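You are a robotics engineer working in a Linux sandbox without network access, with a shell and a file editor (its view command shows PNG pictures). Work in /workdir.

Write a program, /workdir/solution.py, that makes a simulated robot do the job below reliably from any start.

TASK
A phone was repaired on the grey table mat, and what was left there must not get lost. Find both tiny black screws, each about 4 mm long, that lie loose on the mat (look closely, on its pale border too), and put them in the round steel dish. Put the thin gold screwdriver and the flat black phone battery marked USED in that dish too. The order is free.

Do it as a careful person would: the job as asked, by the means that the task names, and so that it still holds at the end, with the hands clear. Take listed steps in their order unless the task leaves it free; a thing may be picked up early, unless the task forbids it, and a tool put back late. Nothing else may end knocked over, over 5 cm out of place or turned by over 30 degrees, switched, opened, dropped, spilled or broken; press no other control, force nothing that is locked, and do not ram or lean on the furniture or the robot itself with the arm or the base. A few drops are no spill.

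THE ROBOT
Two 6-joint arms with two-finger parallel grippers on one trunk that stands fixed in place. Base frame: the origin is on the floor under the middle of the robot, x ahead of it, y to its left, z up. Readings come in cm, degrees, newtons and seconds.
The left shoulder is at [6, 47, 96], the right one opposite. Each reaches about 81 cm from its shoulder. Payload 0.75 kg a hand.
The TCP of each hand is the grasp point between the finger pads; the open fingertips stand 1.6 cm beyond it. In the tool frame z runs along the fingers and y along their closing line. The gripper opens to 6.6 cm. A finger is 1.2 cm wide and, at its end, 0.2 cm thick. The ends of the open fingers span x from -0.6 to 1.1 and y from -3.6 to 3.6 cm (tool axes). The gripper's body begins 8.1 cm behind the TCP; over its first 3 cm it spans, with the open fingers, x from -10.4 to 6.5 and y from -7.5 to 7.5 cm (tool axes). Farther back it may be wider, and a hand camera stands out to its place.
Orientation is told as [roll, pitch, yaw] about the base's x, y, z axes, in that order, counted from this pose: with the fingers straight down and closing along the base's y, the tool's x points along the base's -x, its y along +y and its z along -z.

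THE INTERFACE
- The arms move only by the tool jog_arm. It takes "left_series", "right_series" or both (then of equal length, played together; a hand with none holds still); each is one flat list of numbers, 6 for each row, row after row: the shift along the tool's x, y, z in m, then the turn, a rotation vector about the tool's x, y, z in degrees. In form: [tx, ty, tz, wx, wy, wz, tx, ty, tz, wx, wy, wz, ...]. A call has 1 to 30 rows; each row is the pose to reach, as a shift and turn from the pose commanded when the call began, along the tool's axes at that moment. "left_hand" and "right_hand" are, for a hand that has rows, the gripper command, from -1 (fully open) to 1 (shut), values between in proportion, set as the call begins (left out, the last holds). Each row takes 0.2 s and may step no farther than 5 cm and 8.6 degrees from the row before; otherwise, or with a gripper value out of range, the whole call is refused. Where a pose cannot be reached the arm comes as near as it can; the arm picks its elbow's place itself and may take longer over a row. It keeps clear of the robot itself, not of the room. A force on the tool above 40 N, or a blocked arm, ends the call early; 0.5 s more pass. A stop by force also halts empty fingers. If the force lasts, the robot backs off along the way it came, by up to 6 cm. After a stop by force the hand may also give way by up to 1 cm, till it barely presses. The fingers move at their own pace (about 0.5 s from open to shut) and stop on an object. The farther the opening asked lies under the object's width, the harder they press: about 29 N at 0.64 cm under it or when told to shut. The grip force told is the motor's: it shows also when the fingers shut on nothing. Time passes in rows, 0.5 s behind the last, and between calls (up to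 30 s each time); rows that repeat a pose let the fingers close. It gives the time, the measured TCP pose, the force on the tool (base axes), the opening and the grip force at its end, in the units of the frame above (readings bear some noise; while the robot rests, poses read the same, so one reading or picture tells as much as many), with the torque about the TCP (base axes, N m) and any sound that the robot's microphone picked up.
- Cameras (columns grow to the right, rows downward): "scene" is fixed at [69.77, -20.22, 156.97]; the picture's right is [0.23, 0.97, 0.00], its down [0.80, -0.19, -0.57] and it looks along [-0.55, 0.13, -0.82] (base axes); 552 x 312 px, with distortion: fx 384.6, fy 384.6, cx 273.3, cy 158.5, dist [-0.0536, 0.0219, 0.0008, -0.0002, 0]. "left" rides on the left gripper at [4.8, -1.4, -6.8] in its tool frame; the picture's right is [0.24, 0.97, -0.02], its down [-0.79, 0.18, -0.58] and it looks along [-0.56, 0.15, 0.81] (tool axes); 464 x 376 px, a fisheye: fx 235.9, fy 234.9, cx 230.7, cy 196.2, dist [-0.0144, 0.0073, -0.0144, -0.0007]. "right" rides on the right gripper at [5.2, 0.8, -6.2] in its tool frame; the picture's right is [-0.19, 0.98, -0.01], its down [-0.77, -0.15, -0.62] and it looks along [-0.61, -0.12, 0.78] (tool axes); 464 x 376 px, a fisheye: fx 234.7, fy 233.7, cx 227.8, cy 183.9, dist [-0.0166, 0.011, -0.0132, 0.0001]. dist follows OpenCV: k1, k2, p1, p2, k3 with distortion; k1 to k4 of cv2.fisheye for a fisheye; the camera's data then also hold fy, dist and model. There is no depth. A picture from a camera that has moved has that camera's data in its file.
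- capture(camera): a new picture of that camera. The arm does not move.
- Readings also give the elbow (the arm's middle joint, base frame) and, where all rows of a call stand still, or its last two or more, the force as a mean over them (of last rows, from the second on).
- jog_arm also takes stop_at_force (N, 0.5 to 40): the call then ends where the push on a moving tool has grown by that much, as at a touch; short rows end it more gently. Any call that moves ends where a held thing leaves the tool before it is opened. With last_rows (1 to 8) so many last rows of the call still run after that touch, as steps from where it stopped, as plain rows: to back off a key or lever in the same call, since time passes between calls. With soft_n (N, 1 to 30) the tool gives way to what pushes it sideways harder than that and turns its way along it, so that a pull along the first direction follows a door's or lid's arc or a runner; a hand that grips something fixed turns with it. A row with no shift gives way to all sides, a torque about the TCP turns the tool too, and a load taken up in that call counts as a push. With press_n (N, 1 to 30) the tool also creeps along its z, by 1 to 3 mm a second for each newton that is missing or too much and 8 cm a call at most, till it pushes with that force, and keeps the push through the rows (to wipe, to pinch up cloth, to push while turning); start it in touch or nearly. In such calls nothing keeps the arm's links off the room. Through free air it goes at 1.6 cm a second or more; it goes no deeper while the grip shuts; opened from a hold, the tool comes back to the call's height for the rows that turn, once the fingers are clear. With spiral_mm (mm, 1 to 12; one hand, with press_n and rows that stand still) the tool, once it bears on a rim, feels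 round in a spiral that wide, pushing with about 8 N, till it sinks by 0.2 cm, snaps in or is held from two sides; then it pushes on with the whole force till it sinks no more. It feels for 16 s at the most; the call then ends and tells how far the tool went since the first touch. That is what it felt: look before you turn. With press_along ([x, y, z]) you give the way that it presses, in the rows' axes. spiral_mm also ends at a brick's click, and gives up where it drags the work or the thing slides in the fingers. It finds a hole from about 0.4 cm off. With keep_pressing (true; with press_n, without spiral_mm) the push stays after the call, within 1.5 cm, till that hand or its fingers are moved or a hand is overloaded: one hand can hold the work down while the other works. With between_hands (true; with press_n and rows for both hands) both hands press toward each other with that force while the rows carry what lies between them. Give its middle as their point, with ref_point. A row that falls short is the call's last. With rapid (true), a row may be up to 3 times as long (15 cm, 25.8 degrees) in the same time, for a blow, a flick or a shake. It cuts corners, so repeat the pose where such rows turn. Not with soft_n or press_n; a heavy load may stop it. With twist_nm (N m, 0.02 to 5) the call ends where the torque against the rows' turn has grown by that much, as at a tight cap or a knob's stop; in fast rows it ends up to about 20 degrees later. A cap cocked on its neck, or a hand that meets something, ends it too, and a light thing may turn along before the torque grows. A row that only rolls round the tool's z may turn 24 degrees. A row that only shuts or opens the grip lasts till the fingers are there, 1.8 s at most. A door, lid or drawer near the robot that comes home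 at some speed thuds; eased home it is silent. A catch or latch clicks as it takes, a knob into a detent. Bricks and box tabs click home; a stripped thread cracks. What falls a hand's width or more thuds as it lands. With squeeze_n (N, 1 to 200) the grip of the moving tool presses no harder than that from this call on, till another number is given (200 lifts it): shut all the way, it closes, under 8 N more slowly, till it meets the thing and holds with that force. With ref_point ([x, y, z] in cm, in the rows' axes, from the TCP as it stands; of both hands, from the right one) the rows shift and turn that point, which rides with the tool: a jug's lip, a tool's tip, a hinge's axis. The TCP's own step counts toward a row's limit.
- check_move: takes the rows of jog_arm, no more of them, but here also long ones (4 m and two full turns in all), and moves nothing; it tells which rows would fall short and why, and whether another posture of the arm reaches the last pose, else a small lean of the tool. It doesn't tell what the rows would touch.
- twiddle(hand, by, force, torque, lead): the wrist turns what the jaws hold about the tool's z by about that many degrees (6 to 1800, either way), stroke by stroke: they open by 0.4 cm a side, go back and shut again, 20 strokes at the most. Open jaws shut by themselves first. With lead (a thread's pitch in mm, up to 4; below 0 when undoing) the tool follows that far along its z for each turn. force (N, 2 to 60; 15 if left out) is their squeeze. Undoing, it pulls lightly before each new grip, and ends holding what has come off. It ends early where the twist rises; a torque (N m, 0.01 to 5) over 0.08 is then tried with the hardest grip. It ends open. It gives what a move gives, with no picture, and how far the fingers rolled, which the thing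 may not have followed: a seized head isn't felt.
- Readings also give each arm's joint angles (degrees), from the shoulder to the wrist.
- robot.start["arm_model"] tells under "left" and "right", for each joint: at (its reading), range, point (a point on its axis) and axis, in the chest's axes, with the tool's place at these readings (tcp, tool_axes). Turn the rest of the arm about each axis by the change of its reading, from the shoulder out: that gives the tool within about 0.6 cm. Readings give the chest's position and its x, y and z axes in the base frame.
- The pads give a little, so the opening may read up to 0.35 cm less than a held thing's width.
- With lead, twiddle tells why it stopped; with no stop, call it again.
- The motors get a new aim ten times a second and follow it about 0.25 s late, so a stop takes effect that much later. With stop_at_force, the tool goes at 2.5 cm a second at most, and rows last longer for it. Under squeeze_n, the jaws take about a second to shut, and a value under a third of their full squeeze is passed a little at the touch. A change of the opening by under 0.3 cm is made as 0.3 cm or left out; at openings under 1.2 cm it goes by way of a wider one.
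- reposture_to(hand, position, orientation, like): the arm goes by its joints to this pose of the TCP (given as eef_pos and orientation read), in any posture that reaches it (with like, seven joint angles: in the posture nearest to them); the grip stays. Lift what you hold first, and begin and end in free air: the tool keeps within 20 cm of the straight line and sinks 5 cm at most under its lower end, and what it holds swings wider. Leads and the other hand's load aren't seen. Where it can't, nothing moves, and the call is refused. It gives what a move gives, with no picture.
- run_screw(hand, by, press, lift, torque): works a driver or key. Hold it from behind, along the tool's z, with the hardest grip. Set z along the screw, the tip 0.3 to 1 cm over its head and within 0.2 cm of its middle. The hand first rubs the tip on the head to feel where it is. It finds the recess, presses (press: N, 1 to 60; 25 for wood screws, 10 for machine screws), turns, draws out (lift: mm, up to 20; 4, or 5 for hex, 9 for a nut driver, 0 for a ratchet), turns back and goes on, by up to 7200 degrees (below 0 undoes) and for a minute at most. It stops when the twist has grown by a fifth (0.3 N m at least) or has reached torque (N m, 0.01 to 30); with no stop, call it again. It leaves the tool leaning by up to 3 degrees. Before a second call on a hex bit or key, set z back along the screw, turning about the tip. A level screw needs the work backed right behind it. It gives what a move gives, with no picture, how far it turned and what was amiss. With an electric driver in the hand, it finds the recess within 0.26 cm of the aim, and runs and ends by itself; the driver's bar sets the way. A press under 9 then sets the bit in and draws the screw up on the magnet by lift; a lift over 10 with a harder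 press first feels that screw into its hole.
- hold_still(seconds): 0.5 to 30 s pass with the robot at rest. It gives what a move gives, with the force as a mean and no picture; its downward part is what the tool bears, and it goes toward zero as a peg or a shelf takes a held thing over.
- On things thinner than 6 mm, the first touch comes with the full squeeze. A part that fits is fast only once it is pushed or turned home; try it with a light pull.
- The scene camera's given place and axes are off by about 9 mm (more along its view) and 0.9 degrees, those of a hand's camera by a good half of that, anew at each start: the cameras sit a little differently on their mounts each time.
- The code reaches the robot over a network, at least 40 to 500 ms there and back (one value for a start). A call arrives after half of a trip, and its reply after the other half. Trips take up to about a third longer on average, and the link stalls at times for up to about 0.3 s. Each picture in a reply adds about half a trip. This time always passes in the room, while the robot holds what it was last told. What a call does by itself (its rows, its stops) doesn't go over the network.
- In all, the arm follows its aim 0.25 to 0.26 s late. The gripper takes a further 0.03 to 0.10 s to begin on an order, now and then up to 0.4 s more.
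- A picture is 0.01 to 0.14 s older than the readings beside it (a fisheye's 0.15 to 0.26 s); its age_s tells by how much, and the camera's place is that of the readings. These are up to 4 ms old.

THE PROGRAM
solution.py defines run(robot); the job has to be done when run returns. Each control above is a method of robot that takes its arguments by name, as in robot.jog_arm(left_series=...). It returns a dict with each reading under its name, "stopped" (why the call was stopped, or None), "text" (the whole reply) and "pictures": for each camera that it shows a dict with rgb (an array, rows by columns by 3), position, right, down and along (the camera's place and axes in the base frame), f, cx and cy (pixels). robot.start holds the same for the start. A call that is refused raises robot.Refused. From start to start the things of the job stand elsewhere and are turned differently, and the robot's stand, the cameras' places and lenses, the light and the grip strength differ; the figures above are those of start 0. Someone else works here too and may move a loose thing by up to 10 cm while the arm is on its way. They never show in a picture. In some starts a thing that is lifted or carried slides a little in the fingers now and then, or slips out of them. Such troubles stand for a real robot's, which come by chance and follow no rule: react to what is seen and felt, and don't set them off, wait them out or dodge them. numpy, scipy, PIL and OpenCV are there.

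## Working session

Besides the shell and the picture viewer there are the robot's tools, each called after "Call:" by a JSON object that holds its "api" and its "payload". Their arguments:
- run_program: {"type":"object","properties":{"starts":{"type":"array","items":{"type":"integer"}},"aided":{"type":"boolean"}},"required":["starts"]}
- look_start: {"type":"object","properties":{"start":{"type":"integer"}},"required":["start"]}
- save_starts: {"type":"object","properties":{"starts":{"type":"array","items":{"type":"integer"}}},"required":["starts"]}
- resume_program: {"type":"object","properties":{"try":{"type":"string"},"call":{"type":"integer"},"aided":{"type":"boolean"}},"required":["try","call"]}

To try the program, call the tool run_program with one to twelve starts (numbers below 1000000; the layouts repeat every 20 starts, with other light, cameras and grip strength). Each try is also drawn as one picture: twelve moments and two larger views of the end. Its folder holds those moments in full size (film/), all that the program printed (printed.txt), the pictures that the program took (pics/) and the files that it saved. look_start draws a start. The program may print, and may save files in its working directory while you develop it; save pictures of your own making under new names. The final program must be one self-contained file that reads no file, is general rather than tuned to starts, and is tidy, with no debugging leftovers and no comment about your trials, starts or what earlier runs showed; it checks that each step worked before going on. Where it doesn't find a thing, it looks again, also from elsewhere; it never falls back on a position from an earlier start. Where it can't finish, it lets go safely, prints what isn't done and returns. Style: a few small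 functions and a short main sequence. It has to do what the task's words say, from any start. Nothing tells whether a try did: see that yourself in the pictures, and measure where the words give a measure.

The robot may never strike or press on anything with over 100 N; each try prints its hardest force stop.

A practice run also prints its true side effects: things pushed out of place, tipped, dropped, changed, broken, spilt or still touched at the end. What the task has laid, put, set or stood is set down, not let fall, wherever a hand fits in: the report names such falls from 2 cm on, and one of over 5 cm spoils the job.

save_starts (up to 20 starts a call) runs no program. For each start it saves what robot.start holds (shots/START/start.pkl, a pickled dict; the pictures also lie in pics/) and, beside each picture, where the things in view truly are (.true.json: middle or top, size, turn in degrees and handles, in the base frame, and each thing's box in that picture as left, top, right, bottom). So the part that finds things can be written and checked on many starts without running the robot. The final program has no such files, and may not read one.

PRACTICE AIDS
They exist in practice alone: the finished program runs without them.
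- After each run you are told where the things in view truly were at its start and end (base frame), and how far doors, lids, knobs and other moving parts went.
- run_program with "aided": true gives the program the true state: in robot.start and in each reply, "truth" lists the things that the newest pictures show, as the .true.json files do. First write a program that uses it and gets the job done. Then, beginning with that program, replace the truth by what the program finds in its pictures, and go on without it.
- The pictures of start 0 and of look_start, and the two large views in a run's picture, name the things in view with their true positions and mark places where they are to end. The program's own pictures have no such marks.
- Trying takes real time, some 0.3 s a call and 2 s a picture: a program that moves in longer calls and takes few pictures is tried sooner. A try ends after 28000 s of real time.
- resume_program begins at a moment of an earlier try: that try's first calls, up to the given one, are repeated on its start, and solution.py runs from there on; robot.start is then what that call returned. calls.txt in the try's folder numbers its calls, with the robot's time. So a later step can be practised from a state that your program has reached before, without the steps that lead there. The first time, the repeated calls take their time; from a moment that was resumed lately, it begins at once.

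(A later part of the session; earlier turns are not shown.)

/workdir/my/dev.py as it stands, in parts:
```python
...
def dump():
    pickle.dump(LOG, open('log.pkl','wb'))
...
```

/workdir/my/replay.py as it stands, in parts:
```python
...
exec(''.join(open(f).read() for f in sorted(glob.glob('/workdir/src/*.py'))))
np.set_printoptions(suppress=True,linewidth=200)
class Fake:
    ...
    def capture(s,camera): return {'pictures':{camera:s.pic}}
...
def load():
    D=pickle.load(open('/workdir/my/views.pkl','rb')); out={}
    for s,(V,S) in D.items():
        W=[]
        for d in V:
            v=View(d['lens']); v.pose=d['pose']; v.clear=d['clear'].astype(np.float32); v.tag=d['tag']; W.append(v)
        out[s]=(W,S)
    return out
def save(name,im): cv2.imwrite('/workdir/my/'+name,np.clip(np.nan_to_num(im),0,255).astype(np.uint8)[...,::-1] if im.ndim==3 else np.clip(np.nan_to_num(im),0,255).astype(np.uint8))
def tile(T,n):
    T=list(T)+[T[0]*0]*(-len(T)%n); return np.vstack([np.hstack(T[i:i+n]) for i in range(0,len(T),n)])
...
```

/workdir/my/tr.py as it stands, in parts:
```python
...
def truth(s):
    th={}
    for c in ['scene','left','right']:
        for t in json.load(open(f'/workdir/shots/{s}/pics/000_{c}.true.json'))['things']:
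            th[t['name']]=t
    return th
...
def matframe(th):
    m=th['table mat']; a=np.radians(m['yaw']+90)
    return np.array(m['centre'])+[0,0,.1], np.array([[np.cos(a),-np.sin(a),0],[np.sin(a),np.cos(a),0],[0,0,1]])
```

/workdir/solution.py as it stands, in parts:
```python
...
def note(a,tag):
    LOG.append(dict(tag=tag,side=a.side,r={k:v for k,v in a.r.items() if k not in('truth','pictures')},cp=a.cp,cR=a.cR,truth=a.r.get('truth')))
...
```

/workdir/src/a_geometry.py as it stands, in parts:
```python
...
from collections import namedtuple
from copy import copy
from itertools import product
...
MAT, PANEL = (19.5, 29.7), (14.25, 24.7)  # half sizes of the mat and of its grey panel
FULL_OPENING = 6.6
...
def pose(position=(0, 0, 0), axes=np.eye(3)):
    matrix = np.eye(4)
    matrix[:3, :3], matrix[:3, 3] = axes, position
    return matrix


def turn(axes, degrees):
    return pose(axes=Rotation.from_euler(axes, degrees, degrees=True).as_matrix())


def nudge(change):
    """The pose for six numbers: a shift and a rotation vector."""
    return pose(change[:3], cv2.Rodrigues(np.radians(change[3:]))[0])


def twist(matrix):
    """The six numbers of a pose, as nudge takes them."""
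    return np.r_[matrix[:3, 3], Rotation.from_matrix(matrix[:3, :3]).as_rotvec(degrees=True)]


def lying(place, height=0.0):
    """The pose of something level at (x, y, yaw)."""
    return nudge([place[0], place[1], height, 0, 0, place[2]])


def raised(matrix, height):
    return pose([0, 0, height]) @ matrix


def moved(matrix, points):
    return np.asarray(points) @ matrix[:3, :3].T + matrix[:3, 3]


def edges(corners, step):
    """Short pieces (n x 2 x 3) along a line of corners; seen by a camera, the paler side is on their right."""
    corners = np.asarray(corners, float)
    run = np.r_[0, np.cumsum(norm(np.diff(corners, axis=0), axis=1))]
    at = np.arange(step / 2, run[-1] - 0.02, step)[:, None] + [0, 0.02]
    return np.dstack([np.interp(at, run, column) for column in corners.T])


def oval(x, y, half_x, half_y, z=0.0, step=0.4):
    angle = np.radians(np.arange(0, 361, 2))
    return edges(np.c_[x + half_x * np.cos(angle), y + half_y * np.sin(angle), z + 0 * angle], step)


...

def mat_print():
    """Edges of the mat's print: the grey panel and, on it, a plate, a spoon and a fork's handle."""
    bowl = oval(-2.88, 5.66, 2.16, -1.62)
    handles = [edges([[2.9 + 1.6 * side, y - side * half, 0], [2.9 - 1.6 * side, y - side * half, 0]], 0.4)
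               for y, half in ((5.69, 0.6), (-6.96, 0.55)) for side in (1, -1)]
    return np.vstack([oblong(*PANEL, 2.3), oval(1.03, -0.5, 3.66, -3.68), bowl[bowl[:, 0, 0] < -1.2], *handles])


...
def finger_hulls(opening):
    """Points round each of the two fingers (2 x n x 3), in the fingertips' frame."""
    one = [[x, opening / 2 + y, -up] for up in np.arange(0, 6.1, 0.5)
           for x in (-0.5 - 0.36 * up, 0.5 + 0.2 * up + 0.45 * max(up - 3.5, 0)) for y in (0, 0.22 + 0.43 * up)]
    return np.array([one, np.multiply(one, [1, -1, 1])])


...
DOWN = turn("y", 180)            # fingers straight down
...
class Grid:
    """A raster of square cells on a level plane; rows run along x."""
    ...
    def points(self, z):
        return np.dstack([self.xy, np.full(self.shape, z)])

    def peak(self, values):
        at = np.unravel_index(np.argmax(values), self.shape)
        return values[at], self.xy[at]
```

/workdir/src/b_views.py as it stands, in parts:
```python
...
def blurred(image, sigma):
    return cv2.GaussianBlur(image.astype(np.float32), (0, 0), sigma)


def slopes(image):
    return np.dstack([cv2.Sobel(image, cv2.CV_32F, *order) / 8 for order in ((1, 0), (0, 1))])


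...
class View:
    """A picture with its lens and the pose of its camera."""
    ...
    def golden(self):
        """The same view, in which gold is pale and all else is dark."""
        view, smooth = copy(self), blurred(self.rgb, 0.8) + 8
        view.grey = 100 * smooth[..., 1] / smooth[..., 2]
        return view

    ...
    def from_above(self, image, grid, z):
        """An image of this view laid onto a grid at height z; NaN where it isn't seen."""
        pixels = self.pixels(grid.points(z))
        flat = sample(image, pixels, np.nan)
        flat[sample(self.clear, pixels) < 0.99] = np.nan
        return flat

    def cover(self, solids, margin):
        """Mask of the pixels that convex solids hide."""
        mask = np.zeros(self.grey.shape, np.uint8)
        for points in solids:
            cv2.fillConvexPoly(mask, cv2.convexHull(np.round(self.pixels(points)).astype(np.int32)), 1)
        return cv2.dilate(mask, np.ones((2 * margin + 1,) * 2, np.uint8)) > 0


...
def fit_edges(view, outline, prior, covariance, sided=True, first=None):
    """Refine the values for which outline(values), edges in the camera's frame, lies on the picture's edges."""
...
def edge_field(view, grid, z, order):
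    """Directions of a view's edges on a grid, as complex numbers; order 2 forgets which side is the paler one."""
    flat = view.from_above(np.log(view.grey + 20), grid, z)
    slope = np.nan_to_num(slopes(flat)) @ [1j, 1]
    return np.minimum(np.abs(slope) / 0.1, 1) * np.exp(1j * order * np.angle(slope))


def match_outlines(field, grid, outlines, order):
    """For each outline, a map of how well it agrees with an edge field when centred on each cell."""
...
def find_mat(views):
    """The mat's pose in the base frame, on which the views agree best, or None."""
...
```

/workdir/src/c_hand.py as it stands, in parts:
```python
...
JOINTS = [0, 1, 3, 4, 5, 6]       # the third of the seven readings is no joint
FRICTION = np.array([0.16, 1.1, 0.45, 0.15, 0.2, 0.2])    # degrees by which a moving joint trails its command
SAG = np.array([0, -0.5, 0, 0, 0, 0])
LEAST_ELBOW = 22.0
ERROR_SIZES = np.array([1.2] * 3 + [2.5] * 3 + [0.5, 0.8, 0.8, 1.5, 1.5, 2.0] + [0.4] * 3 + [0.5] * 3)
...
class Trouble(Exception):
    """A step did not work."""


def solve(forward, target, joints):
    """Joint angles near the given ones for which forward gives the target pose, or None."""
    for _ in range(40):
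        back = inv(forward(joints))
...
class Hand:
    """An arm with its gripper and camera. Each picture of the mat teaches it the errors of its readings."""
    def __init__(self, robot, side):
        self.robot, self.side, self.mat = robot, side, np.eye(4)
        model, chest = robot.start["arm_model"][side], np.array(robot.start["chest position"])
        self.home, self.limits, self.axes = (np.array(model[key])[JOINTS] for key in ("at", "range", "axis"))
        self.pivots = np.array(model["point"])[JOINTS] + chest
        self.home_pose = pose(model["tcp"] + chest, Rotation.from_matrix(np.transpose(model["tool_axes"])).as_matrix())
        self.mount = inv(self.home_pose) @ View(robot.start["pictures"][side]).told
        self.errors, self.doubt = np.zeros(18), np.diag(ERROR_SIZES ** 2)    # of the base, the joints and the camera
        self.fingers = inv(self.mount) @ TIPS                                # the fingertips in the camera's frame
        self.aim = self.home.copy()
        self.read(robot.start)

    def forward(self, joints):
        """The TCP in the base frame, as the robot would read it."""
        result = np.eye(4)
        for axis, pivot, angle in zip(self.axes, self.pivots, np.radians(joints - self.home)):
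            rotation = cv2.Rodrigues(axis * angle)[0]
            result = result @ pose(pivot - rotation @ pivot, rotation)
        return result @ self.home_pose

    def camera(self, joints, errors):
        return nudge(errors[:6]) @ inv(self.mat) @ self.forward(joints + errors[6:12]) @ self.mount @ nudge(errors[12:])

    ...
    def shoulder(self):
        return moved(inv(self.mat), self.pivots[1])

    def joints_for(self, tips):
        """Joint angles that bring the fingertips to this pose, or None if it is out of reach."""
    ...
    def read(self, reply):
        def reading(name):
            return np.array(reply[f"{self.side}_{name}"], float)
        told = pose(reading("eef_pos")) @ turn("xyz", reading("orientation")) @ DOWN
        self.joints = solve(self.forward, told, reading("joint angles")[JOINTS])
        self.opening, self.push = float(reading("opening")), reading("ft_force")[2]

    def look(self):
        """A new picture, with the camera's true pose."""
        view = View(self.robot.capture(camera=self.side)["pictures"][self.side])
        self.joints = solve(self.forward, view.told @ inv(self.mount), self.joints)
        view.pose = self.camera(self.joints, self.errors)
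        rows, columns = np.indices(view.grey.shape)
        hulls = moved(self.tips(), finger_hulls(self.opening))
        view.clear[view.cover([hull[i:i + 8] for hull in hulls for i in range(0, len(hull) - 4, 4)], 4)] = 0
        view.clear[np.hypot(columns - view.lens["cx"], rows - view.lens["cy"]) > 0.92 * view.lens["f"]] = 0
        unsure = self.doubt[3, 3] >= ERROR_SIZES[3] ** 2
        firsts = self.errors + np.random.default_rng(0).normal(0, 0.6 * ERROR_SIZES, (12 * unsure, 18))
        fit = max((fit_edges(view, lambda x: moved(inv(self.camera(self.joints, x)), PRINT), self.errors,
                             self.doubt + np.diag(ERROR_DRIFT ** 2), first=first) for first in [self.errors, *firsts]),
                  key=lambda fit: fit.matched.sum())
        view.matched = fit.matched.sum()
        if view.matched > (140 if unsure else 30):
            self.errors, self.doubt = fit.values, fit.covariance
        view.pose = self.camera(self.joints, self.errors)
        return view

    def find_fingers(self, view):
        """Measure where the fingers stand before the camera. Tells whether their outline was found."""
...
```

```bash
cd /workdir
cat > build.sh <<'EOF'
#!/bin/bash
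cd /workdir
cat src/*.py > solution.py
[ "$1" = final ] || cat my/debug.py >> solution.py
python3 -m pyflakes solution.py 2>/dev/null; python3 -c "import ast;ast.parse(open('/workdir/solution.py').read())"; wc -l solution.py
EOF
chmod +x build.sh
python3 - <<'EOF'
p='/workdir/src/c_hand.py'; s=open(p).read()
s=s.replace('''FRICTION = np.array([0.16, 1.1, 0.45, 0.15, 0.2, 0.2])    # degrees by which a moving joint trails its command
SAG = np.array([0, -0.5, 0, 0, 0, 0])
''','''LAG = np.array([[-0.16, -1.5, -0.45, -0.15, -0.2, -0.2],    # by how much a joint trails its command, turning back
                [0.16, 0.4, 0.45, 0.15, 0.2, 0.2]])         # and turning forward
''')
s=s.replace("self.aim = self.home.copy()","self.aim, self.lag = self.home.copy(), LAG.copy()                    # the joints as last commanded")
s=s.replace("        view.matched = fit.matched.sum()\n        if view.matched > (140 if unsure else 30):","        view.matched = fit.matched.sum()\n        if view.matched > (30 if self.placed else 140):")
s=s.replace("        unsure = self.doubt[3, 3] >= ERROR_SIZES[3] ** 2\n","")
s=s.replace("(12 * unsure, 18)","(0 if self.placed else 12, 18)")
s=s.replace("self.errors, self.doubt = fit.values, fit.covariance","self.errors, self.doubt, self.placed = fit.values, fit.covariance, self.placed + 1")
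s=s.replace("        self.read(robot.start)\n","        self.placed, self.fingers_found = 0, False\n        self.read(robot.start)\n")
s=s.replace('''        view.pose = self.camera(self.joints, self.errors)
        rows, columns''','''        view.pose = self.camera(self.joints, self.errors)
        self.fingers_found = self.fingers_found or self.find_fingers(view)
        rows, columns''')
s=s.rstrip('\n')+'''

    def command(self, path, **options):
        """Command these joint angles, one set for each row."""
        back = inv(self.forward(self.aim))
        rows = np.array([twist(back @ self.forward(joints)) for joints in path]) / [100, 100, 100, 1, 1, 1]
        reply = self.robot.jog_arm(**{f"{self.side}_series": rows.ravel().tolist()}, **options)
        self.read(reply)
        self.aim = path[-1]
        if reply["stopped"] or "out of reach" in reply["text"]:
            self.aim = self.joints
            raise Trouble(f"the {self.side} arm stopped: {reply['stopped'] or 'out of reach'}")

    def turn_joints(self, goal, pace=3.5):
        """One smooth move. Each joint's command runs ahead by as much as that joint last trailed."""
        way = goal - self.joints
        moving, heading = np.abs(way) > 0.02, ((way > 0).astype(int), np.arange(6))
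        poses = [self.forward(self.joints + share * way) for share in np.linspace(0, 1, 9)]
        steps = np.array([twist(inv(a) @ b) for a, b in zip(poses, poses[1:])]).reshape(8, 2, 3)
        count = int(4 * np.pi * (norm(steps, axis=2) / [pace, 2 * pace]).max()) + 1
        shares = (1 - np.cos(np.linspace(0, np.pi, count + 1))) / 2
        path = np.where(moving, self.joints + self.lag[heading], self.aim) + np.outer([*shares[1:], 1], way * moving)
        for first in range(0, len(path), 22):
            self.command(path[first:first + 22])
        self.lag[heading] = np.where(moving, self.aim - self.joints, self.lag[heading])

    def go(self, tips, within=0.6, pace=3.5):
        """Bring the fingertips to a pose, correcting until they are that close."""
        for _ in range(5):
            goal = self.joints_for(tips)
            if goal is None:
                raise Trouble(f"the {self.side} arm cannot reach there")
            self.turn_joints(goal, pace)
            if norm((self.tips() - tips)[:3, 3]) < within:
                return

    def descend(self, tips):
        """Go straight down to a pose, in short steps."""
        drop = self.tips()[2, 3] - tips[2, 3]
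        for height in (7.0, 4.5, 2.2, 0.9, 0.3):
            if height < drop - 0.3:
                self.go(raised(tips, height), within=0.4, pace=1.5)
        self.go(tips, within=0.1)

    def touch(self, tips, margin):
        """Go down until the hand rests lightly on something, which is due within this margin of the pose."""
        self.descend(raised(tips, margin))
        step = (self.joints_for(tips) - self.joints_for(raised(tips, margin))) * 0.15 / margin
        free = self.tips()[2, 3]
        while self.tips()[2, 3] < free + 0.22:
            if free < tips[2, 3] - margin - 0.4:
                raise Trouble("the hand touched nothing")
            self.command([self.aim + step])
            free -= 0.15

    def rise(self, height):
        """Go straight up until the fingertips are this high over the mat."""
        tips = self.tips()
        for part in (1.0, 4.0, np.inf):
            if self.tips()[2, 3] < height - 0.3:
                self.go(raised(tips, min(part, height - tips[2, 3])), pace=1.5)

    def grip(self, opening, **options):
        self.command([self.aim] * 2, **{f"{self.side}_hand": 1 - 2 * opening / FULL_OPENING}, **options)

    def park(self, swing=0):
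        """Draw the hand back to its shoulder, high over the table."""
        target = pose(self.pivots[1]) @ turn("z", swing) @ pose([28, 0, 13]) @ DOWN
        goal = solve(self.forward, target, self.home)
        self.turn_joints(goal)
        self.read(self.robot.reposture_to(hand=self.side, position=target[:3, 3].tolist(), orientation=[0, 0, swing],
                                          like=np.insert(goal, 2, 0).tolist()))
        self.aim, self.lag = goal, LAG.copy()


'''
open(p,'w').write(s)
EOF
cat > src/d_things.py <<'EOF'
# ---------------------------------------------------------------- finding things

def flat_edges(corners, step=0.25):
    return edges([[x, y, 0] for x, y in corners], step)


LABEL = np.vstack([    # the battery's black field, its white heading and its bar code
    flat_edges([(-3.3, -2.75), (2, -2.75), (2, 2.75), (-3.3, 2.75), (-3.3, -2.75)]),
    flat_edges([(2.1, 2.75), (3.3, 2.75), (3.3, -2.75), (2.1, -2.75)]),
    flat_edges([(-2.9, -0.5), (-2.9, 2.5), (-1.8, 2.5), (-1.8, -0.5), (-2.9, -0.5)])])
HANDLE = np.vstack([    # the screwdriver's gold handle and its cap
    flat_edges([(3.35, -0.15), (2.05, -0.4), (-3.85, -0.4), (-3.85, 0.4), (2.05, 0.4), (3.35, 0.15)], 0.15),
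    flat_edges([(-4.6, 0.38), (-4.6, -0.38), (-5.45, -0.38), (-5.45, 0.38), (-4.6, 0.38)], 0.08)])
PROFILE = np.array([[0.845, 0.27], [0.95, 0.92], [1, 1]])    # the dish's floor, lip and rim, by its radius and height


def dish_outline(place):
    return np.vstack([oval(0, 0, 1, 1, z, 0.08) * [radius, radius, 1]
                      for radius, z in PROFILE * place[2:]]) + [*place[:2], 0]


Kind = namedtuple("Kind", "name height outline trials spread half hold opening", defaults=[None] * 6)
DISH = Kind("dish", 4.2, dish_outline, np.arange(6.2, 8.9, 0.15), (0.2, 0.3))
BATTERY = Kind("battery", 0.35, lambda place: moved(lying(place, place[3]), LABEL), range(0, 360, 5), (3, 0.05),
               half=(3.3, 2.75), hold=0.0, opening=FULL_OPENING)
DRIVER = Kind("screwdriver", 0.45, lambda place: moved(lying(place, place[3]), HANDLE), range(0, 360, 3), (2, 0.05),
              half=(5.45, 0.4), hold=-1.0, opening=2.4)
SCREW = Kind("screw", 0.1, half=(0.15, 0.15), hold=0.0, opening=1.6)


def locate(kind, views, ground=0.0):
    """The place (x, y, yaw or radius, height) of the dish, battery or screwdriver in these views, or None."""
    grid, order = Grid(-np.add(MAT, 3), np.add(MAT, 3), 0.2), 2 if kind is DISH else 1
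    views = [view.golden() if kind is DRIVER else view for view in views]
    outlines = np.array([kind.outline([0, 0, trial, ground + kind.height]) for trial in kind.trials])
    heights, maps = outlines[0, :, 0, 2].round(2), 0
    for z in np.unique(heights):
        field = sum(edge_field(view, grid, z, order) for view in views)
        maps = maps + np.array(list(match_outlines(field, grid, outlines[:, heights == z], order)))
    maps *= beyond(grid.xy, MAT) < 0
    best = maps.max(axis=(1, 2)).argmax()
    score, xy = grid.peak(maps[best])
    place, doubt = np.r_[xy, kind.trials[best], ground + kind.height], np.diag([0.3, 0.3, *kind.spread]) ** 2
    seen = False
    for view in views:
        place, doubt, matched = fit_edges(view, lambda x: moved(inv(view.pose), kind.outline(x)), place,
                                          doubt + np.diag([0.1, 0.1, 0, 0]) ** 2, sided=order == 1)
        seen = seen | matched
    note("locate", kind.name, len(views), place.round(2), round(score / len(views), 2), seen.mean().round(2))
    return place if score > 0.33 * len(views) and seen.mean() > 0.38 else None


def specks(view, grid, ground, dish=None):
    """Weighted maps of a view: how much each cell stands out, how busy it is, and the weight itself."""
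    if dish is not None:
        view = copy(view)
        view.clear = view.clear * ~view.cover([dish_outline(dish)[:, 0]], 1)
    flat = view.from_above(blurred(view.rgb.mean(axis=2), 0.5), grid, ground + SCREW.height)
    seen, flat = cv2.erode(np.uint8(np.isfinite(flat)), np.ones((11, 11))), np.nan_to_num(flat)
    plain = cv2.medianBlur(np.uint8(flat + 0.5), 15)
    contrast = blurred(((flat - plain) / (plain + 20.0)) ** 2, 1.5)
    slope = 3 * norm(slopes(blurred(np.log(flat + 20), 1.5)), axis=2)
    slope[(np.abs(beyond(grid.xy, PANEL, 2.3)) < 0.4) | (beyond(grid.xy, MAT, 1.5) > -0.4)] = 0
    distance = norm(grid.points(ground) - view.pose[:3, 3], axis=2)
    return np.array([contrast, np.maximum(contrast, slope ** 2), seen]) * seen * (15 / distance) ** 4 * (distance < 26)


def speck_scores(maps):
    """How many times more each cell stands out than anything in a ring round it. Only lone specks score high."""
    contrast, busy = np.sqrt(maps[:2] / (maps[2] + 0.1)).astype(np.float32)
    ring = np.uint8(np.abs(np.hypot(*np.mgrid[-12:13, -12:13]) - 10.5) < 2)
    around = cv2.dilate(busy, ring)
    return contrast / (0.005 + around + 15 * around ** 2) * cv2.erode(np.uint8(maps[2] > 0), ring)


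EOF
python3 - <<'EOF'
p='/workdir/src/a_geometry.py'; s=open(p).read()
s=s.replace('''def mat_print():''','''def beyond(xy, half, radius=0.0):
    """How far points lie outside a rounded oblong about the origin; negative inside."""
    over = np.abs(xy) - np.subtract(half, radius)
    return norm(np.maximum(over, 0), axis=-1) + np.minimum(over.max(axis=-1), 0) - radius


def mat_print():''')
open(p,'w').write(s)
p='/workdir/my/replay.py'; s=open(p).read()
s=s.replace("np.set_printoptions","NOTES=[]\ndef note(*a): NOTES.append(a)\nnp.set_printoptions")
open(p,'w').write(s)
EOF
cd my && cat > t18.py <<'EOF'
from replay import *
FINE=Grid((-20.5,-30.7),(20.5,30.7),0.07)
for s,(V,S) in load().items():
    th=tr.truth(s); c,R=tr.matframe(th); d=th['steel parts dish']; p=(np.array(d['centre'])-c)@R
    locate(DISH,V); pl=NOTES[-1][3]; good=[];bad=[]
    for v in V:
        locate(DISH,[v]); q,a,b=NOTES[-1][3:]; (good if norm(q[:2]-pl[:2])<.7 else bad).append((a,b))
    print(s,(pl-[*p[:2],d['size'][0]/2,d['size'][2]]).round(2),'good',' '.join('%.2f/%.2f'%g for g in sorted(good)[::-1][:7]),'bad',np.max(bad,axis=0))
    M=sum(specks(v,FINE,0,pl) for v in V if v.tag=='survey'); sc=speck_scores(M)*(beyond(FINE.xy,MAT,1.5)<-.4); out=[]
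    for i in range(4):
        val,xy=FINE.peak(sc); at=np.unravel_index(np.argmax(sc),sc.shape)
        dd=min([norm(xy-p[:2]) for p in S]+[9])
        out.append('%s%.2f(%.1f,%.1f)w%.1f'%('*' if dd<.8 else ' ',val,*xy,M[2][at]))
        sc[norm(FINE.xy-xy,axis=2)<1]=-1
    print('   ',*out)
EOF
python3 t18.py
```

```text
1 [ 0.16 -0.07  0.01 -0.13] good 1.66/0.69 1.43/0.44 1.17/0.41 0.99/0.27 0.70/0.29 bad [0.75 0.23]
    *3.20(-9.4,-27.1)w0.9  2.58(-14.1,-16.5)w1.5  2.21(-14.3,14.2)w1.4  2.12(3.1,-24.8)w1.5
2 [ 0.17 -0.06  0.01 -0.05] good 1.56/0.51 1.50/0.67 1.22/0.45 1.05/0.35 0.58/0.20 0.56/0.20 0.43/0.17 bad [0.67 0.23]
    *3.59(-16.3,-2.6)w1.3  2.71(-14.2,-8.3)w1.9 *2.42(-7.6,-25.5)w1.0  2.23(-14.3,21.8)w1.6
3 [ 0.14 -0.09  0.01 -0.11] good 1.60/0.71 1.48/0.61 1.07/0.38 1.04/0.38 0.89/0.41 0.77/0.29 0.73/0.21 bad [0.54 0.15]
     3.02(14.2,19.4)w1.2  2.43(-14.2,-7.0)w2.2  2.24(-14.3,-20.5)w1.0  2.19(-4.4,-24.9)w1.5
4 [ 0.27 -0.04  0.05 -0.28] good 1.31/0.40 1.30/0.44 1.21/0.34 1.01/0.36 bad [1.39 0.54]
    *2.69(-12.6,-15.9)w0.9  2.06(-13.4,-26.5)w1.3  1.84(-7.0,27.7)w1.5  1.84(8.3,-27.9)w0.5
5 [ 0.17  0.02 -0.01 -0.03] good 1.45/0.48 1.15/0.47 1.07/0.40 0.98/0.37 0.65/0.13 bad [0.74 0.24]
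     5.99(-17.7,-13.2)w1.2  4.69(-14.3,-9.4)w1.0 *4.25(-12.2,-19.8)w0.9 *4.19(-17.1,-2.4)w1.3
6 [ 0.16 -0.09  0.    0.  ] good 1.43/0.55 0.99/0.36 0.89/0.45 0.67/0.21 0.49/0.24 bad [0.67 0.21]
     2.76(16.9,8.4)w0.4  2.46(-14.3,-5.1)w1.0  2.34(-8.0,-25.7)w0.7  2.19(-18.0,-10.8)w0.8
7 [ 0.29 -0.27 -0.06  0.03] good 1.19/0.44 0.89/0.35 0.80/0.28 0.58/0.29 bad [0.59 0.18]
    *3.77(-9.2,-17.1)w1.0  3.11(-18.0,12.4)w1.1  2.93(0.0,12.1)w1.0  2.68(-13.8,-12.3)w1.8
8 [-0.02 -0.07 -0.04 -0.13] good 1.44/0.58 1.16/0.48 1.06/0.41 0.95/0.30 0.82/0.24 bad [0.75 0.2 ]
    *6.30(-13.3,-10.3)w1.1  2.98(-14.3,-18.4)w1.0  2.83(-0.6,-19.1)w1.7  2.62(-14.3,-8.6)w1.2
9 [ 0.08 -0.13 -0.04 -0.06] good 1.52/0.50 1.47/0.64 1.12/0.47 0.99/0.34 bad [0.84 0.18]
    *3.24(-10.4,-18.4)w1.0  2.96(-6.7,-26.3)w1.5  2.72(-4.3,-17.4)w1.7  2.70(-14.1,-16.4)w1.4
12 [ 0.17 -0.2  -0.01 -0.11] good 1.53/0.47 1.17/0.42 0.94/0.29 0.52/0.23 bad [1.01 0.21]
    *3.40(-17.4,-21.0)w1.1 *3.20(-17.0,-18.4)w1.2  2.19(-14.3,-9.3)w1.5  1.74(16.0,-17.3)w0.3
13 [ 0.1  -0.13  0.01 -0.16] good 1.41/0.53 1.37/0.57 1.24/0.50 1.15/0.35 0.74/0.37 bad [0.63 0.22]
    *3.88(-6.3,-25.9)w1.1 *3.05(-16.2,-3.4)w1.1  2.02(-14.3,5.1)w1.3  1.75(-14.3,10.3)w1.2
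16 [ 0.27  0.07  0.02 -0.1 ] good 1.00/0.46 0.98/0.39 0.96/0.37 0.93/0.35 0.73/0.18 0.58/0.26 bad [0.7  0.25]
    *2.64(-15.5,-27.6)w0.7  2.38(-12.7,-11.8)w2.1  2.12(-9.6,-24.3)w0.6 *1.74(-14.1,-14.6)w1.1
```

```bash
cd /workdir && sed -i 's/np.ones((11, 11))/np.ones((19, 19))/' src/d_things.py && cd my && cat > t18.py <<'EOF'
from replay import *
import sys
FINE=Grid((-20.5,-30.7),(20.5,30.7),0.07); T=[]
for s,(V,S) in load().items():
    locate(DISH,V); pl=NOTES[-1][3]; V=[v for v in V if v.tag in sys.argv]
    Ms=[specks(v,FINE,0,pl) for v in V]; M=sum(Ms); sc=speck_scores(M)*(beyond(FINE.xy,MAT,1.5)<-.4); out=[]
    for i in range(4):
        val,xy=FINE.peak(sc); at=np.unravel_index(np.argmax(sc),sc.shape)
        dd=min([norm(xy-p[:2]) for p in S]+[9])
        out.append('%s%.2f(%.1f,%.1f)w%.1f c%.3f'%('*' if dd<.8 else ' ',val,*xy,M[2][at],(M[0][at]/M[2][at])**.5))
        sc[norm(FINE.xy-xy,axis=2)<1]=-1
        v=V[np.argmax([m[0][at] for m in Ms])]
        T.append(v.from_above(v.rgb,Grid(xy-1.5,xy+1.499,.03),.12))
    print(s,*out)
save('a.png',tile(T,12))
EOF
python3 t18.py survey
```

```text
1 *3.20(-9.4,-27.1)w0.9 c0.076 *1.22(-14.5,-19.4)w0.9 c0.055  0.95(-13.5,23.9)w1.7 c0.051  0.90(-14.1,17.5)w1.0 c0.025
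2 *3.59(-16.3,-2.6)w1.3 c0.145 *2.42(-7.6,-25.5)w1.0 c0.112  0.86(-5.0,15.0)w0.9 c0.023  0.86(2.3,-24.4)w0.9 c0.035
3 *1.53(-8.3,-24.9)w1.1 c0.081 *1.15(-9.9,-19.8)w1.0 c0.052  0.96(-3.3,-24.5)w1.4 c0.025  0.91(-13.6,23.8)w1.8 c0.049
4 *2.69(-12.6,-15.9)w0.9 c0.180 *2.18(-14.3,-19.5)w0.6 c0.221  0.94(-13.5,24.0)w1.6 c0.054  0.92(11.9,-21.5)w0.3 c0.025
5 *4.25(-12.2,-19.8)w0.9 c0.193 *4.19(-17.1,-2.4)w1.3 c0.165  1.00(8.7,-24.5)w0.7 c0.032  0.97(7.2,-24.5)w0.8 c0.034
6  2.34(-8.0,-25.7)w0.7 c0.084  2.19(-18.0,-10.8)w0.8 c0.110  0.94(2.1,-21.2)w0.3 c0.022  0.91(-14.1,7.3)w0.8 c0.025
7 *3.77(-9.2,-17.1)w1.0 c0.185 *1.88(-2.6,-16.8)w0.3 c0.093  0.99(12.9,-18.5)w0.3 c0.029  0.92(-14.1,-17.0)w1.0 c0.028
8 *6.30(-13.3,-10.3)w1.1 c0.306  0.96(-14.1,-18.5)w0.6 c0.037  0.95(3.1,10.5)w0.9 c0.034  0.92(12.8,20.7)w0.9 c0.026
9 *3.80(-10.5,-18.4)w1.0 c0.109  3.14(-4.3,-17.4)w0.9 c0.099  1.00(-14.1,19.6)w1.2 c0.027  0.98(14.2,11.1)w0.2 c0.030
12 *3.40(-17.4,-21.0)w1.1 c0.135 *3.20(-17.0,-18.4)w1.2 c0.169  0.90(12.6,-5.6)w0.4 c0.051  0.90(3.9,9.9)w0.3 c0.025
13 *3.88(-6.3,-25.9)w1.1 c0.120 *3.05(-16.2,-3.4)w1.1 c0.189  1.03(4.5,-20.8)w0.9 c0.033  0.96(-10.5,22.2)w2.4 c0.024
16 *2.64(-15.5,-27.6)w0.7 c0.078 *1.74(-14.1,-14.6)w1.1 c0.134  1.06(-1.8,-24.4)w0.2 c0.028  1.01(-8.5,-24.6)w0.4 c0.023
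```

View /workdir/my/a.png

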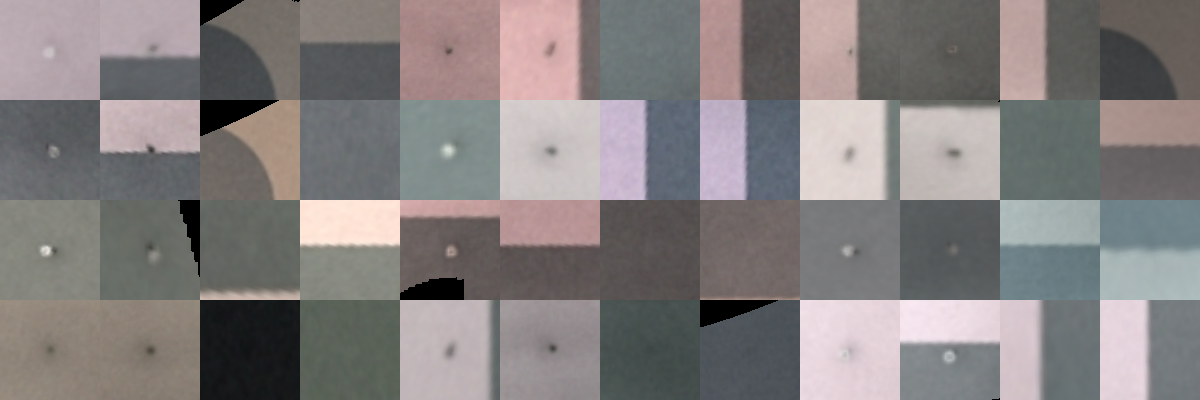

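```bash
cd /workdir && python3 - <<'EOF'
p='/workdir/src/d_things.py'; s=open(p).read()
s=s.replace('''    heights, maps = outlines[0, :, 0, 2].round(2), 0
    for z in np.unique(heights):
        field = sum(edge_field(view, grid, z, order) for view in views)
        maps = maps + np.array(list(match_outlines(field, grid, outlines[:, heights == z], order)))
    maps *= beyond(grid.xy, MAT) < 0
''','''    heights, maps = outlines[0, :, 0, 2].round(2), []
    for z in np.unique(heights):
        field = np.mean([edge_field(view, grid, z, order) for view in views], axis=0)
        maps.append(list(match_outlines(field, grid, outlines[:, heights == z], order)))
    maps = np.mean(maps, axis=0) * (beyond(grid.xy, MAT) < 0)
''').replace("round(score / len(views), 2)","round(score, 2)").replace("score > 0.33 * len(views)","score > 0.33")
open(p,'w').write(s)
EOF
cat > src/e_plan.py <<'EOF'
# ---------------------------------------------------------------- choosing poses

HIGH, TRAVEL = 17.0, 7.0      # heights of the fingertips for an overview, and for moving over the things
LEANS = range(0, 41, 4)
PLINTH_FRONT, PLINTH_TOP = 19.0, 87.0    # the robot's own base plate with a margin, in the base frame
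BODY = np.array([*product((-3.5, 3), (-7.5, -4, 0, 4, 7.5), [-9.7]), *product((-11.5, -7), (-2.5, 2.5), [-9.7]),
                 *product((3.5, 6.8), (-3.5, 0, 3.5), [-7.0])])    # gripper and cameras, in the fingertips' frame


def hand_points(opening):
    return np.vstack([*finger_hulls(opening), BODY])


def bearing(hand, xy):
    away = xy[:2] - hand.shoulder()[:2]
    return np.degrees(np.arctan2(away[1], away[0]))


def pointing(hand, point, yaw, lean):
    """The fingertips at a point, with the wrist leant toward the shoulder to reach farther."""
    outward = bearing(hand, point)
    return lying([*point[:2], outward], point[2]) @ nudge([0, 0, 0, 0, -lean, 0]) @ lying([0, 0, yaw - outward]) @ DOWN


def roll(hand, xy, yaw):
    """How far the wrist must roll from its middle for this yaw."""
    return abs((yaw - bearing(hand, xy) + 180) % 360 - 180)


def above(tips, height=TRAVEL):
    return raised(tips, max(height - tips[2, 3], 0))


def reachable(hand, tips):
    if hand.joints_for(above(tips)) is None or hand.joints_for(tips) is None:
        return False
    points = moved(hand.mat @ tips, hand_points(FULL_OPENING))
    return np.all((points[:, 0] > PLINTH_FRONT) | (points[:, 2] > PLINTH_TOP))


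def cheapest(options, purpose):
    """Of (cost, hand, pose of the fingertips), the hand and pose of the cheapest that can be reached."""
    for _, hand, tips in sorted(options, key=lambda option: option[0]):
        if reachable(hand, tips):
            return hand, tips
    raise Trouble(f"no way to {purpose}")


def dish_gap(dish, points, inside):
    """The least room between the dish's wall and points that come straight down inside or outside it."""
    (radii, heights), off = (PROFILE * dish[2:]).T, norm(points[:, :2] - dish[:2], axis=1)
    sideways = np.interp(points[:, 2], heights[:2], radii[:2]) - off if inside else off - dish[2]
    return np.maximum(sideways, points[:, 2] - dish[3]).min()


def viewpoints(hands, point, distance, twisted=0):
    """Ways to look at a point from a distance, with the wrist rolled by about the given angle."""
    for rank, hand in enumerate(hands):
        for lean, extra in product(LEANS, (0, -30, 30, -60, 60)):
            tips = pointing(hand, point, bearing(hand, point) + twisted + extra, lean) @ pose([0, 0, -distance])
            yield lean + abs(extra) / 3 + 25 * rank, hand, above(tips)


def grasps(hands, kind, place, dish):
    """Ways to take a thing, clear of the dish, if possible upright and with a hand that also reaches the dish."""
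    point, shape = moved(lying(place), [kind.hold, 0, 0]), hand_points(kind.opening)
    for hand, yaw in product(hands, place[2] + np.arange(0, 360, 15 if kind is SCREW else 180)):
        stretch = max(norm(dish[:2] - hand.shoulder()[:2]) - 57, 0)
        for pitch in (0, -5, 5, -10, 10, -16, 16, -24, 24):
            tips = lying([*point[:2], yaw]) @ nudge([0, 0, 0, 0, pitch, 0]) @ DOWN
            room = dish_gap(dish, moved(tips, shape), inside=False)
            if room > 0.1:
                yield 3 * abs(pitch) + stretch + roll(hand, point, yaw) / 15 - 15 * min(room, 1.2), hand, tips


def placings(hand, kind, dish, contents):
    """Ways to set a held thing down in the dish: clear of the wall and of the screws, which go toward the side."""
    held = np.array([[kind.hold + x * kind.half[0], y * kind.half[1], 0] for x, y in product(np.linspace(-1, 1, 7), repeat=2)])
    held = moved(hand.holding, held - [kind.hold, 0, 0])
    shape = np.vstack([held, hand_points(kind.opening)])
    screws = np.array([place[:2] for other, place in contents if other is SCREW] + [dish[:2] + 99])
    floor = PROFILE[0, 1] * dish[3] + BATTERY.height * (kind is DRIVER and any(other is BATTERY for other, _ in contents))
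    offsets = (2.4, 3.0, 3.6, 4.2) if kind is SCREW else (0, 0.5, 1.0, 1.6)
    for lean, yaw in product(LEANS[:9], bearing(hand, dish) + np.arange(-150, 151, 30)):
        middle = pointing(hand, np.r_[dish[:2], floor], yaw, lean)
        middle[:3, 3] += np.r_[dish[:2] - moved(middle, held)[:, :2].mean(axis=0), floor - moved(middle, shape)[:, 2].min()]
        fall = moved(middle, held)[:, 2].mean() - floor
        for off, angle in product(offsets, np.radians(range(0, 360, 30))):
            tips = pose([off * np.cos(angle), off * np.sin(angle), 0]) @ middle
            points = moved(tips, shape)
            low = points[(np.arange(len(points)) < len(held)) | (points[:, 2] < floor + 0.6), None, :2]
            wall, apart = dish_gap(dish, points, inside=True), norm(low - screws, axis=2).min()
            aside = min(apart, 8) - 2 * off if kind is SCREW else off
            if wall > 0 and fall < 1.6:
                yield lean / 2 + 5 * fall + roll(hand, dish, yaw) / 30 + aside - 20 * min(wall, 1) - 12 * min(apart, 1.1), hand, tips


EOF
cat > src/f_job.py <<'EOF'
# ---------------------------------------------------------------- the job

FINE = Grid(-np.add(MAT, 1), np.add(MAT, 1), 0.07)


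class Bench:
    """Both hands, of which one at a time works over the mat, and what is known of the things on it."""

    def __init__(self, robot):
        self.robot, self.hands = robot, [Hand(robot, side) for side in ("right", "left")]
        self.places, self.contents = {}, []
        self.evidence, self.stations, self.sweeps = None, [], 0

    @property
    def hand(self):
        return self.hands[0]

    def set_up(self):
        """Find the mat, and take a first look at the things on it."""
        for swing in (None, 0, 35, -35):
            for hand in self.hands * (swing is not None):
                hand.park(swing)
            mat = find_mat([View(self.robot.capture(camera=name)["pictures"][name]) for name in ("scene", "left", "right")])
            if mat is not None:
                break
        else:
            raise Trouble("the mat was not found")
        for hand in self.hands:
            hand.mat = mat
        views = [hand.look() for hand in self.hands]
        for kind in (DISH, BATTERY, DRIVER):
            for view in views:
                place = locate(kind, [view])
                if place is not None:
                    self.places[kind.name] = place
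        for hand in self.hands:
            hand.park()

    def use(self, hand):
        """Make this hand the one at work. It learns its errors from high up before it comes near anything."""
        if hand is not self.hand:
            self.hand.rise(TRAVEL)
            self.hand.park()
            self.hands.reverse()
        spots = sorted(product((-9, 0, 9), (-16, -6, 6, 16), [0]), key=lambda spot: norm(spot - hand.shoulder()))
        for spot, twisted in zip(np.array(spots), (-50, 20, -20, 50) * 2):
            if hand.placed >= 4 and hand.fingers_found:
                return
            hand.go(cheapest(viewpoints([hand], spot, HIGH, twisted), "see the mat")[1], within=2)
            hand.look()
        raise Trouble(f"the {hand.side} camera does not find the mat and the fingers")

    def look_at(self, xy, distance, twisted=0, ground=0.0):
        hand, tips = cheapest(viewpoints(self.hands, np.r_[xy[:2], ground], distance, twisted), "see that spot")
        self.use(hand)
        hand.go(tips, within=1.2)
        return hand.look()

    def inspect(self, kind, xy, ground=0.0):
        """The place of the dish, battery or screwdriver by two pictures of this spot, or None."""
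        return locate(kind, [self.look_at(xy, 13, twisted) for twisted in (-45, 15)], ground)

    def find(self, kind):
        """Look for the dish, battery or screwdriver where it was last seen, then from all over the mat."""
        last = self.places.get(kind.name, np.zeros(2))[:2]
        for spot in [last] + sorted(product((-10, 6), (-20, -7, 7, 20)), key=lambda spot: norm(spot - last)):
            with suppress(NoWay):
                place = locate(kind, [self.look_at(np.array(spot), HIGH, -20)])
                place = None if place is None else self.inspect(kind, place)
                if place is not None:
                    self.places[kind.name] = place
                    return place
        raise Trouble(f"the {kind.name} was not found")

    def find_screw(self):
        """Sweep the mat from close by, outward from the other things, until a lone speck shows."""
        dish = self.places["dish"]
        if self.evidence is None:
            self.evidence, self.sweeps = np.zeros((3, *FINE.shape)), self.sweeps + 1
            self.stations = [np.array(spot) for spot in product(np.arange(-15.5, 19, 5.5), np.arange(-25, 26, 8.3))]
        origin = (dish[:2] + 3 * self.places.get("battery", dish)[:2]) / 4
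        while True:
            score, xy = FINE.peak(speck_scores(self.evidence) * (beyond(FINE.xy, MAT, 1.5) < -0.4))
            note("sweep", len(self.stations), round(score, 2), xy.round(1))
            if score > (1.4 if self.stations else 1.0):
                self.evidence[0, norm(FINE.xy - xy, axis=2) < 0.6] = 0
                return np.r_[xy, 0, 0]
            if not self.stations:
                self.evidence = None
                raise Trouble("no screw was found")
            self.stations.sort(key=lambda spot: norm(spot - origin) + norm(spot - self.hand.tips()[:2, 3]) / 2)
            with suppress(NoWay):
                self.evidence += specks(self.look_at(self.stations.pop(0), TRAVEL, 40 * (-1) ** self.sweeps), FINE, 0, dish)

    def sight(self, kind, views, near, ground=0.0):
        """The place of a thing in close pictures, if it lies near the given one."""
        if kind is SCREW:
            grid = Grid(near[:2] - 2.5, near[:2] + 2.5, FINE.cell)
            maps = sum(specks(view, grid, ground) for view in views)
            score, xy = grid.peak(speck_scores(maps) * (norm(grid.xy - near[:2], axis=2) < 1))
            weight = (maps[0] * (norm(grid.xy - xy, axis=2) < 0.35)) ** 2 + 1e-30
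            xy = np.tensordot(weight, grid.xy) / weight.sum()
            note("speck", len(views), round(score, 2), xy.round(2))
            return np.r_[xy, near[2:]] if score > 1.15 else None
        place = locate(kind, views, ground)
        return place if place is not None and norm(place[:2] - near[:2]) < 1.5 else None

    def pick(self, kind, place):
        hand, tips = cheapest(grasps(self.hands, kind, place, self.places["dish"]), f"take the {kind.name}")
        holding, views = inv(tips) @ lying(place), []
        self.use(hand)
        hand.go(above(tips))
        hand.grip(max(kind.opening, 3.3))
        for height in (TRAVEL, 3.5, 2.0):
            hand.descend(raised(lying(place) @ inv(holding), height))
            views.append(hand.look())
            seen = self.sight(kind, views[-2:], place)
            if seen is None and len(views) > 1:
                raise Trouble(f"the {kind.name} is not where it was seen")
            place = place if seen is None else seen
        hand.grip(kind.opening)
        hand.touch(lying(place) @ inv(holding), 0.45)
        peek(hand, "touched")
        hand.grip(0, squeeze_n=SQUEEZE if kind is SCREW else 200)
        peek(hand, "shut")
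        hand.holding = holding
        hand.rise(2.5)
        if self.sight(kind, [hand.look()], place) is not None and kind is SCREW:
            raise Trouble(f"the {kind.name} stayed on the mat")
        if abs(hand.opening - 2 * kind.half[1]) > 0.5:
            raise Trouble(f"the {kind.name} is not in the hand")

    def put(self, kind):
        hand, dish = self.hand, self.places["dish"]
        tips = cheapest(placings(hand, kind, dish, self.contents), f"set the {kind.name} down")[1]
        hand.rise(dish[3] + 1.5)
        hand.go(raised(tips, dish[3] + 0.5), pace=2)
        dish = locate(DISH, [hand.look()])
        hand.touch(tips, 0.6)
        peek(hand, "down")
        hand.grip(kind.opening)
        place, hand.holding = (hand.tips() @ hand.holding)[:3, 3], None
        peek(hand, "open")
        views = []
        for height in (3.5, TRAVEL):
            hand.rise(height)
            views.append(hand.look())
        seen = self.sight(kind, views, place, PROFILE[0, 1] * self.places["dish"][3])
        note("placed", kind.name, place.round(2), seen)
        self.contents.append((kind, place))


def run(robot):
    bench = Bench(robot)
    bench.set_up()
    bench.find(DISH)
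    for kind in (SCREW, SCREW, BATTERY, DRIVER):
        for _ in range(3):
            try:
                bench.pick(kind, bench.find_screw() if kind is SCREW else bench.find(kind))
                bench.put(kind)
                break
            except Trouble as trouble:
                print(trouble)
                peek(bench.hand, "trouble")
                bench.hand.grip(kind.opening)
                bench.hand.rise(TRAVEL)
    bench.inspect(DISH, bench.places["dish"])
    bench.hand.park()
EOF
python3 - <<'EOF'
p='/workdir/src/c_hand.py'; s=open(p).read()
s=s.replace('''    """A step did not work."""
''','''    """A step did not work."""


class NoWay(Trouble):
    """No arm can take a pose that would do."""
''').replace("self.placed, self.fingers_found = 0, False","self.placed, self.fingers_found, self.holding = 0, False, None")
open(p,'w').write(s)
p='/workdir/src/e_plan.py'; s=open(p).read()
s=s.replace('raise Trouble(f"no way','raise NoWay(f"no way'); open(p,'w').write(s)
p='/workdir/src/a_geometry.py'; s=open(p).read()
s=s.replace("from copy import","from contextlib import suppress\nfrom copy import"); open(p,'w').write(s)
EOF
cat > my/debug.py <<'EOF'


# ======== dev only
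import pickle, traceback
SQUEEZE = 6
LOG, LINES = [], []
CLOCK = [0, 0]
def note(*a):
    LINES.append(' '.join(str(x) for x in a)); LOG.append(dict(what='note', a=a))
def peek(hand, tag):
    note('PEEK', tag); hand.look(); LOG[-1]['tag'] = tag
_look, _command, _run = Hand.look, Hand.command, run
def look(self):
    before = self.tips(); v = _look(self); n = sum(l['what'] == 'view' for l in LOG)
    LINES.append(f'  view{n} call{CLOCK[0]} {self.side} m{v.matched} corr {(self.tips() - before)[:3, 3].round(2)} ff {self.fingers_found}')
    LOG.append(dict(what='view', lens=v.lens, pose=v.pose, clear=np.packbits(v.clear > 0), tips=self.tips(), opening=self.opening, side=self.side, tag='', call=CLOCK[0], truth=CLOCK[1]))
    return v
def command(self, path, **o):
    try: _command(self, path, **o)
    finally:
        t = self.tips()
        LINES.append(f'    call{CLOCK[0]} {self.side[0]} n{len(path)} {t[:3, 3].round(2)} tilt {np.degrees(np.arccos(min(1, -t[2, 2]))):.0f} lag {(self.aim - self.joints).round(2)} el {self.joints[2]:.0f} fz {self.push} op {self.opening} {o or ""}')
Hand.look, Hand.command = look, command
class Spy:
    def __init__(s, r): s.r = r
    def __getattr__(s, k):
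        f = getattr(s.r, k)
        if k in ('start', 'Refused'): return f
        def call(**a):
            CLOCK[0] += 1; out = f(**a); CLOCK[1] = out.get('truth')
            if out.get('stopped') or 'sound' in out['text'].lower() or 'heard' in out['text'].lower(): LINES.append('TEXT ' + out['text'])
            return out
        return call
def run(robot):
    np.set_printoptions(suppress=True, linewidth=200)
    try: _run(Spy(robot))
    except Exception: print(traceback.format_exc()[-900:])
    finally:
        open('trace.txt', 'w').write('\n'.join(LINES)); pickle.dump(LOG, open('log.pkl', 'wb'))
EOF
./build.sh
```

```text
849 solution.py
```

Call:
{"api": "run_program", "payload": {"starts": [13], "aided": true}}

```text
start 13: the program ran to its end; ended at 475 s after 317 calls; force stops 0; side effects: none; picture: runs/007_start13/film.png
truly, at the start (base frame, cm): steel parts dish middle [42.0, -4.2, 78.9], turned -60.0 degrees; precision screwdriver middle [35.0, 11.6, 77.3], turned -176.0 degrees; used phone battery middle [28.2, -20.4, 77.1], turned -134.0 degrees; table mat middle [45.7, 1.9, 76.8], turned -92.0 degrees; red glasses middle [44.9, 22.9, 78.8], turned -61.0 degrees; red glasses left arm middle [45.4, 22.7, 77.5], turned to -0.0 degrees (shut 0.0, open 84.0); red glasses right arm middle [45.1, 23.5, 77.3], turned to -0.0 degrees (shut 0.0, open 84.0); black glasses middle [52.1, 21.2, 78.7], turned -47.0 degrees; black glasses left arm middle [52.7, 21.1, 77.5], turned to -0.0 degrees (shut 0.0, open 84.0); black glasses right arm middle [52.3, 21.9, 77.3], turned to -0.0 degrees (shut 0.0, open 84.0); green phone middle [57.2, -1.6, 77.4], turned 176.0 degrees
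truly, at the end (base frame, cm): steel parts dish middle [42.0, -4.1, 78.9], turned -60.0 degrees; precision screwdriver middle [43.6, -4.1, 79.0], turned 39.0 degrees; used phone battery middle [42.7, -3.6, 78.4], turned -39.0 degrees; red glasses middle [44.9, 22.9, 78.8], turned -61.0 degrees; red glasses right arm middle [45.1, 23.5, 77.3], turned to -0.0 degrees (shut 0.0, open 84.0); red glasses left arm middle [45.4, 22.7, 77.5], turned to -0.0 degrees (shut 0.0, open 84.0); black glasses middle [52.2, 21.2, 78.7], turned -47.0 degrees; black glasses right arm middle [52.3, 21.9, 77.3], turned to -0.0 degrees (shut 0.0, open 84.0); black glasses left arm middle [52.7, 21.1, 77.5], turned to -0.0 degrees (shut 0.0, open 84.0)
truly, parts that move: red glasses left arm turns from 0 (shut) to 84 (open) degrees: -0 at the start, -0 to -0 on the way, -0 at the end; red glasses right arm turns from 0 (shut) to 84 (open) degrees: -0 at the start, -0 to -0 on the way, -0 at the end; black glasses left arm turns from 0 (shut) to 84 (open) degrees: -0 at the start, -0 to -0 on the way, -0 at the end; black glasses right arm turns from 0 (shut) to 84 (open) degrees: -0 at the start, -0 to -0 on the way, -0 at the end; screwdriver swivel cap turns from 0 (shut) to 360 (open) degrees: -0 at the start, -2.6 to 0.7 on the way, -2.6 at the end; phone volume rocker turns from 0 (shut) to 3 (open) degrees: -0 at the start, -0 to -0 on the way, 0 at the end; phone power button slides from 0 (shut) to 1 (open) mm: -0 at the start, -0 to -0 on the way, -0 at the end; glasses case lid turns from 0 (shut) to 95 (open) degrees: -0 at the start, -0 to -0 on the way, -0 at the end
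the screwdriver is not where it was seen
```

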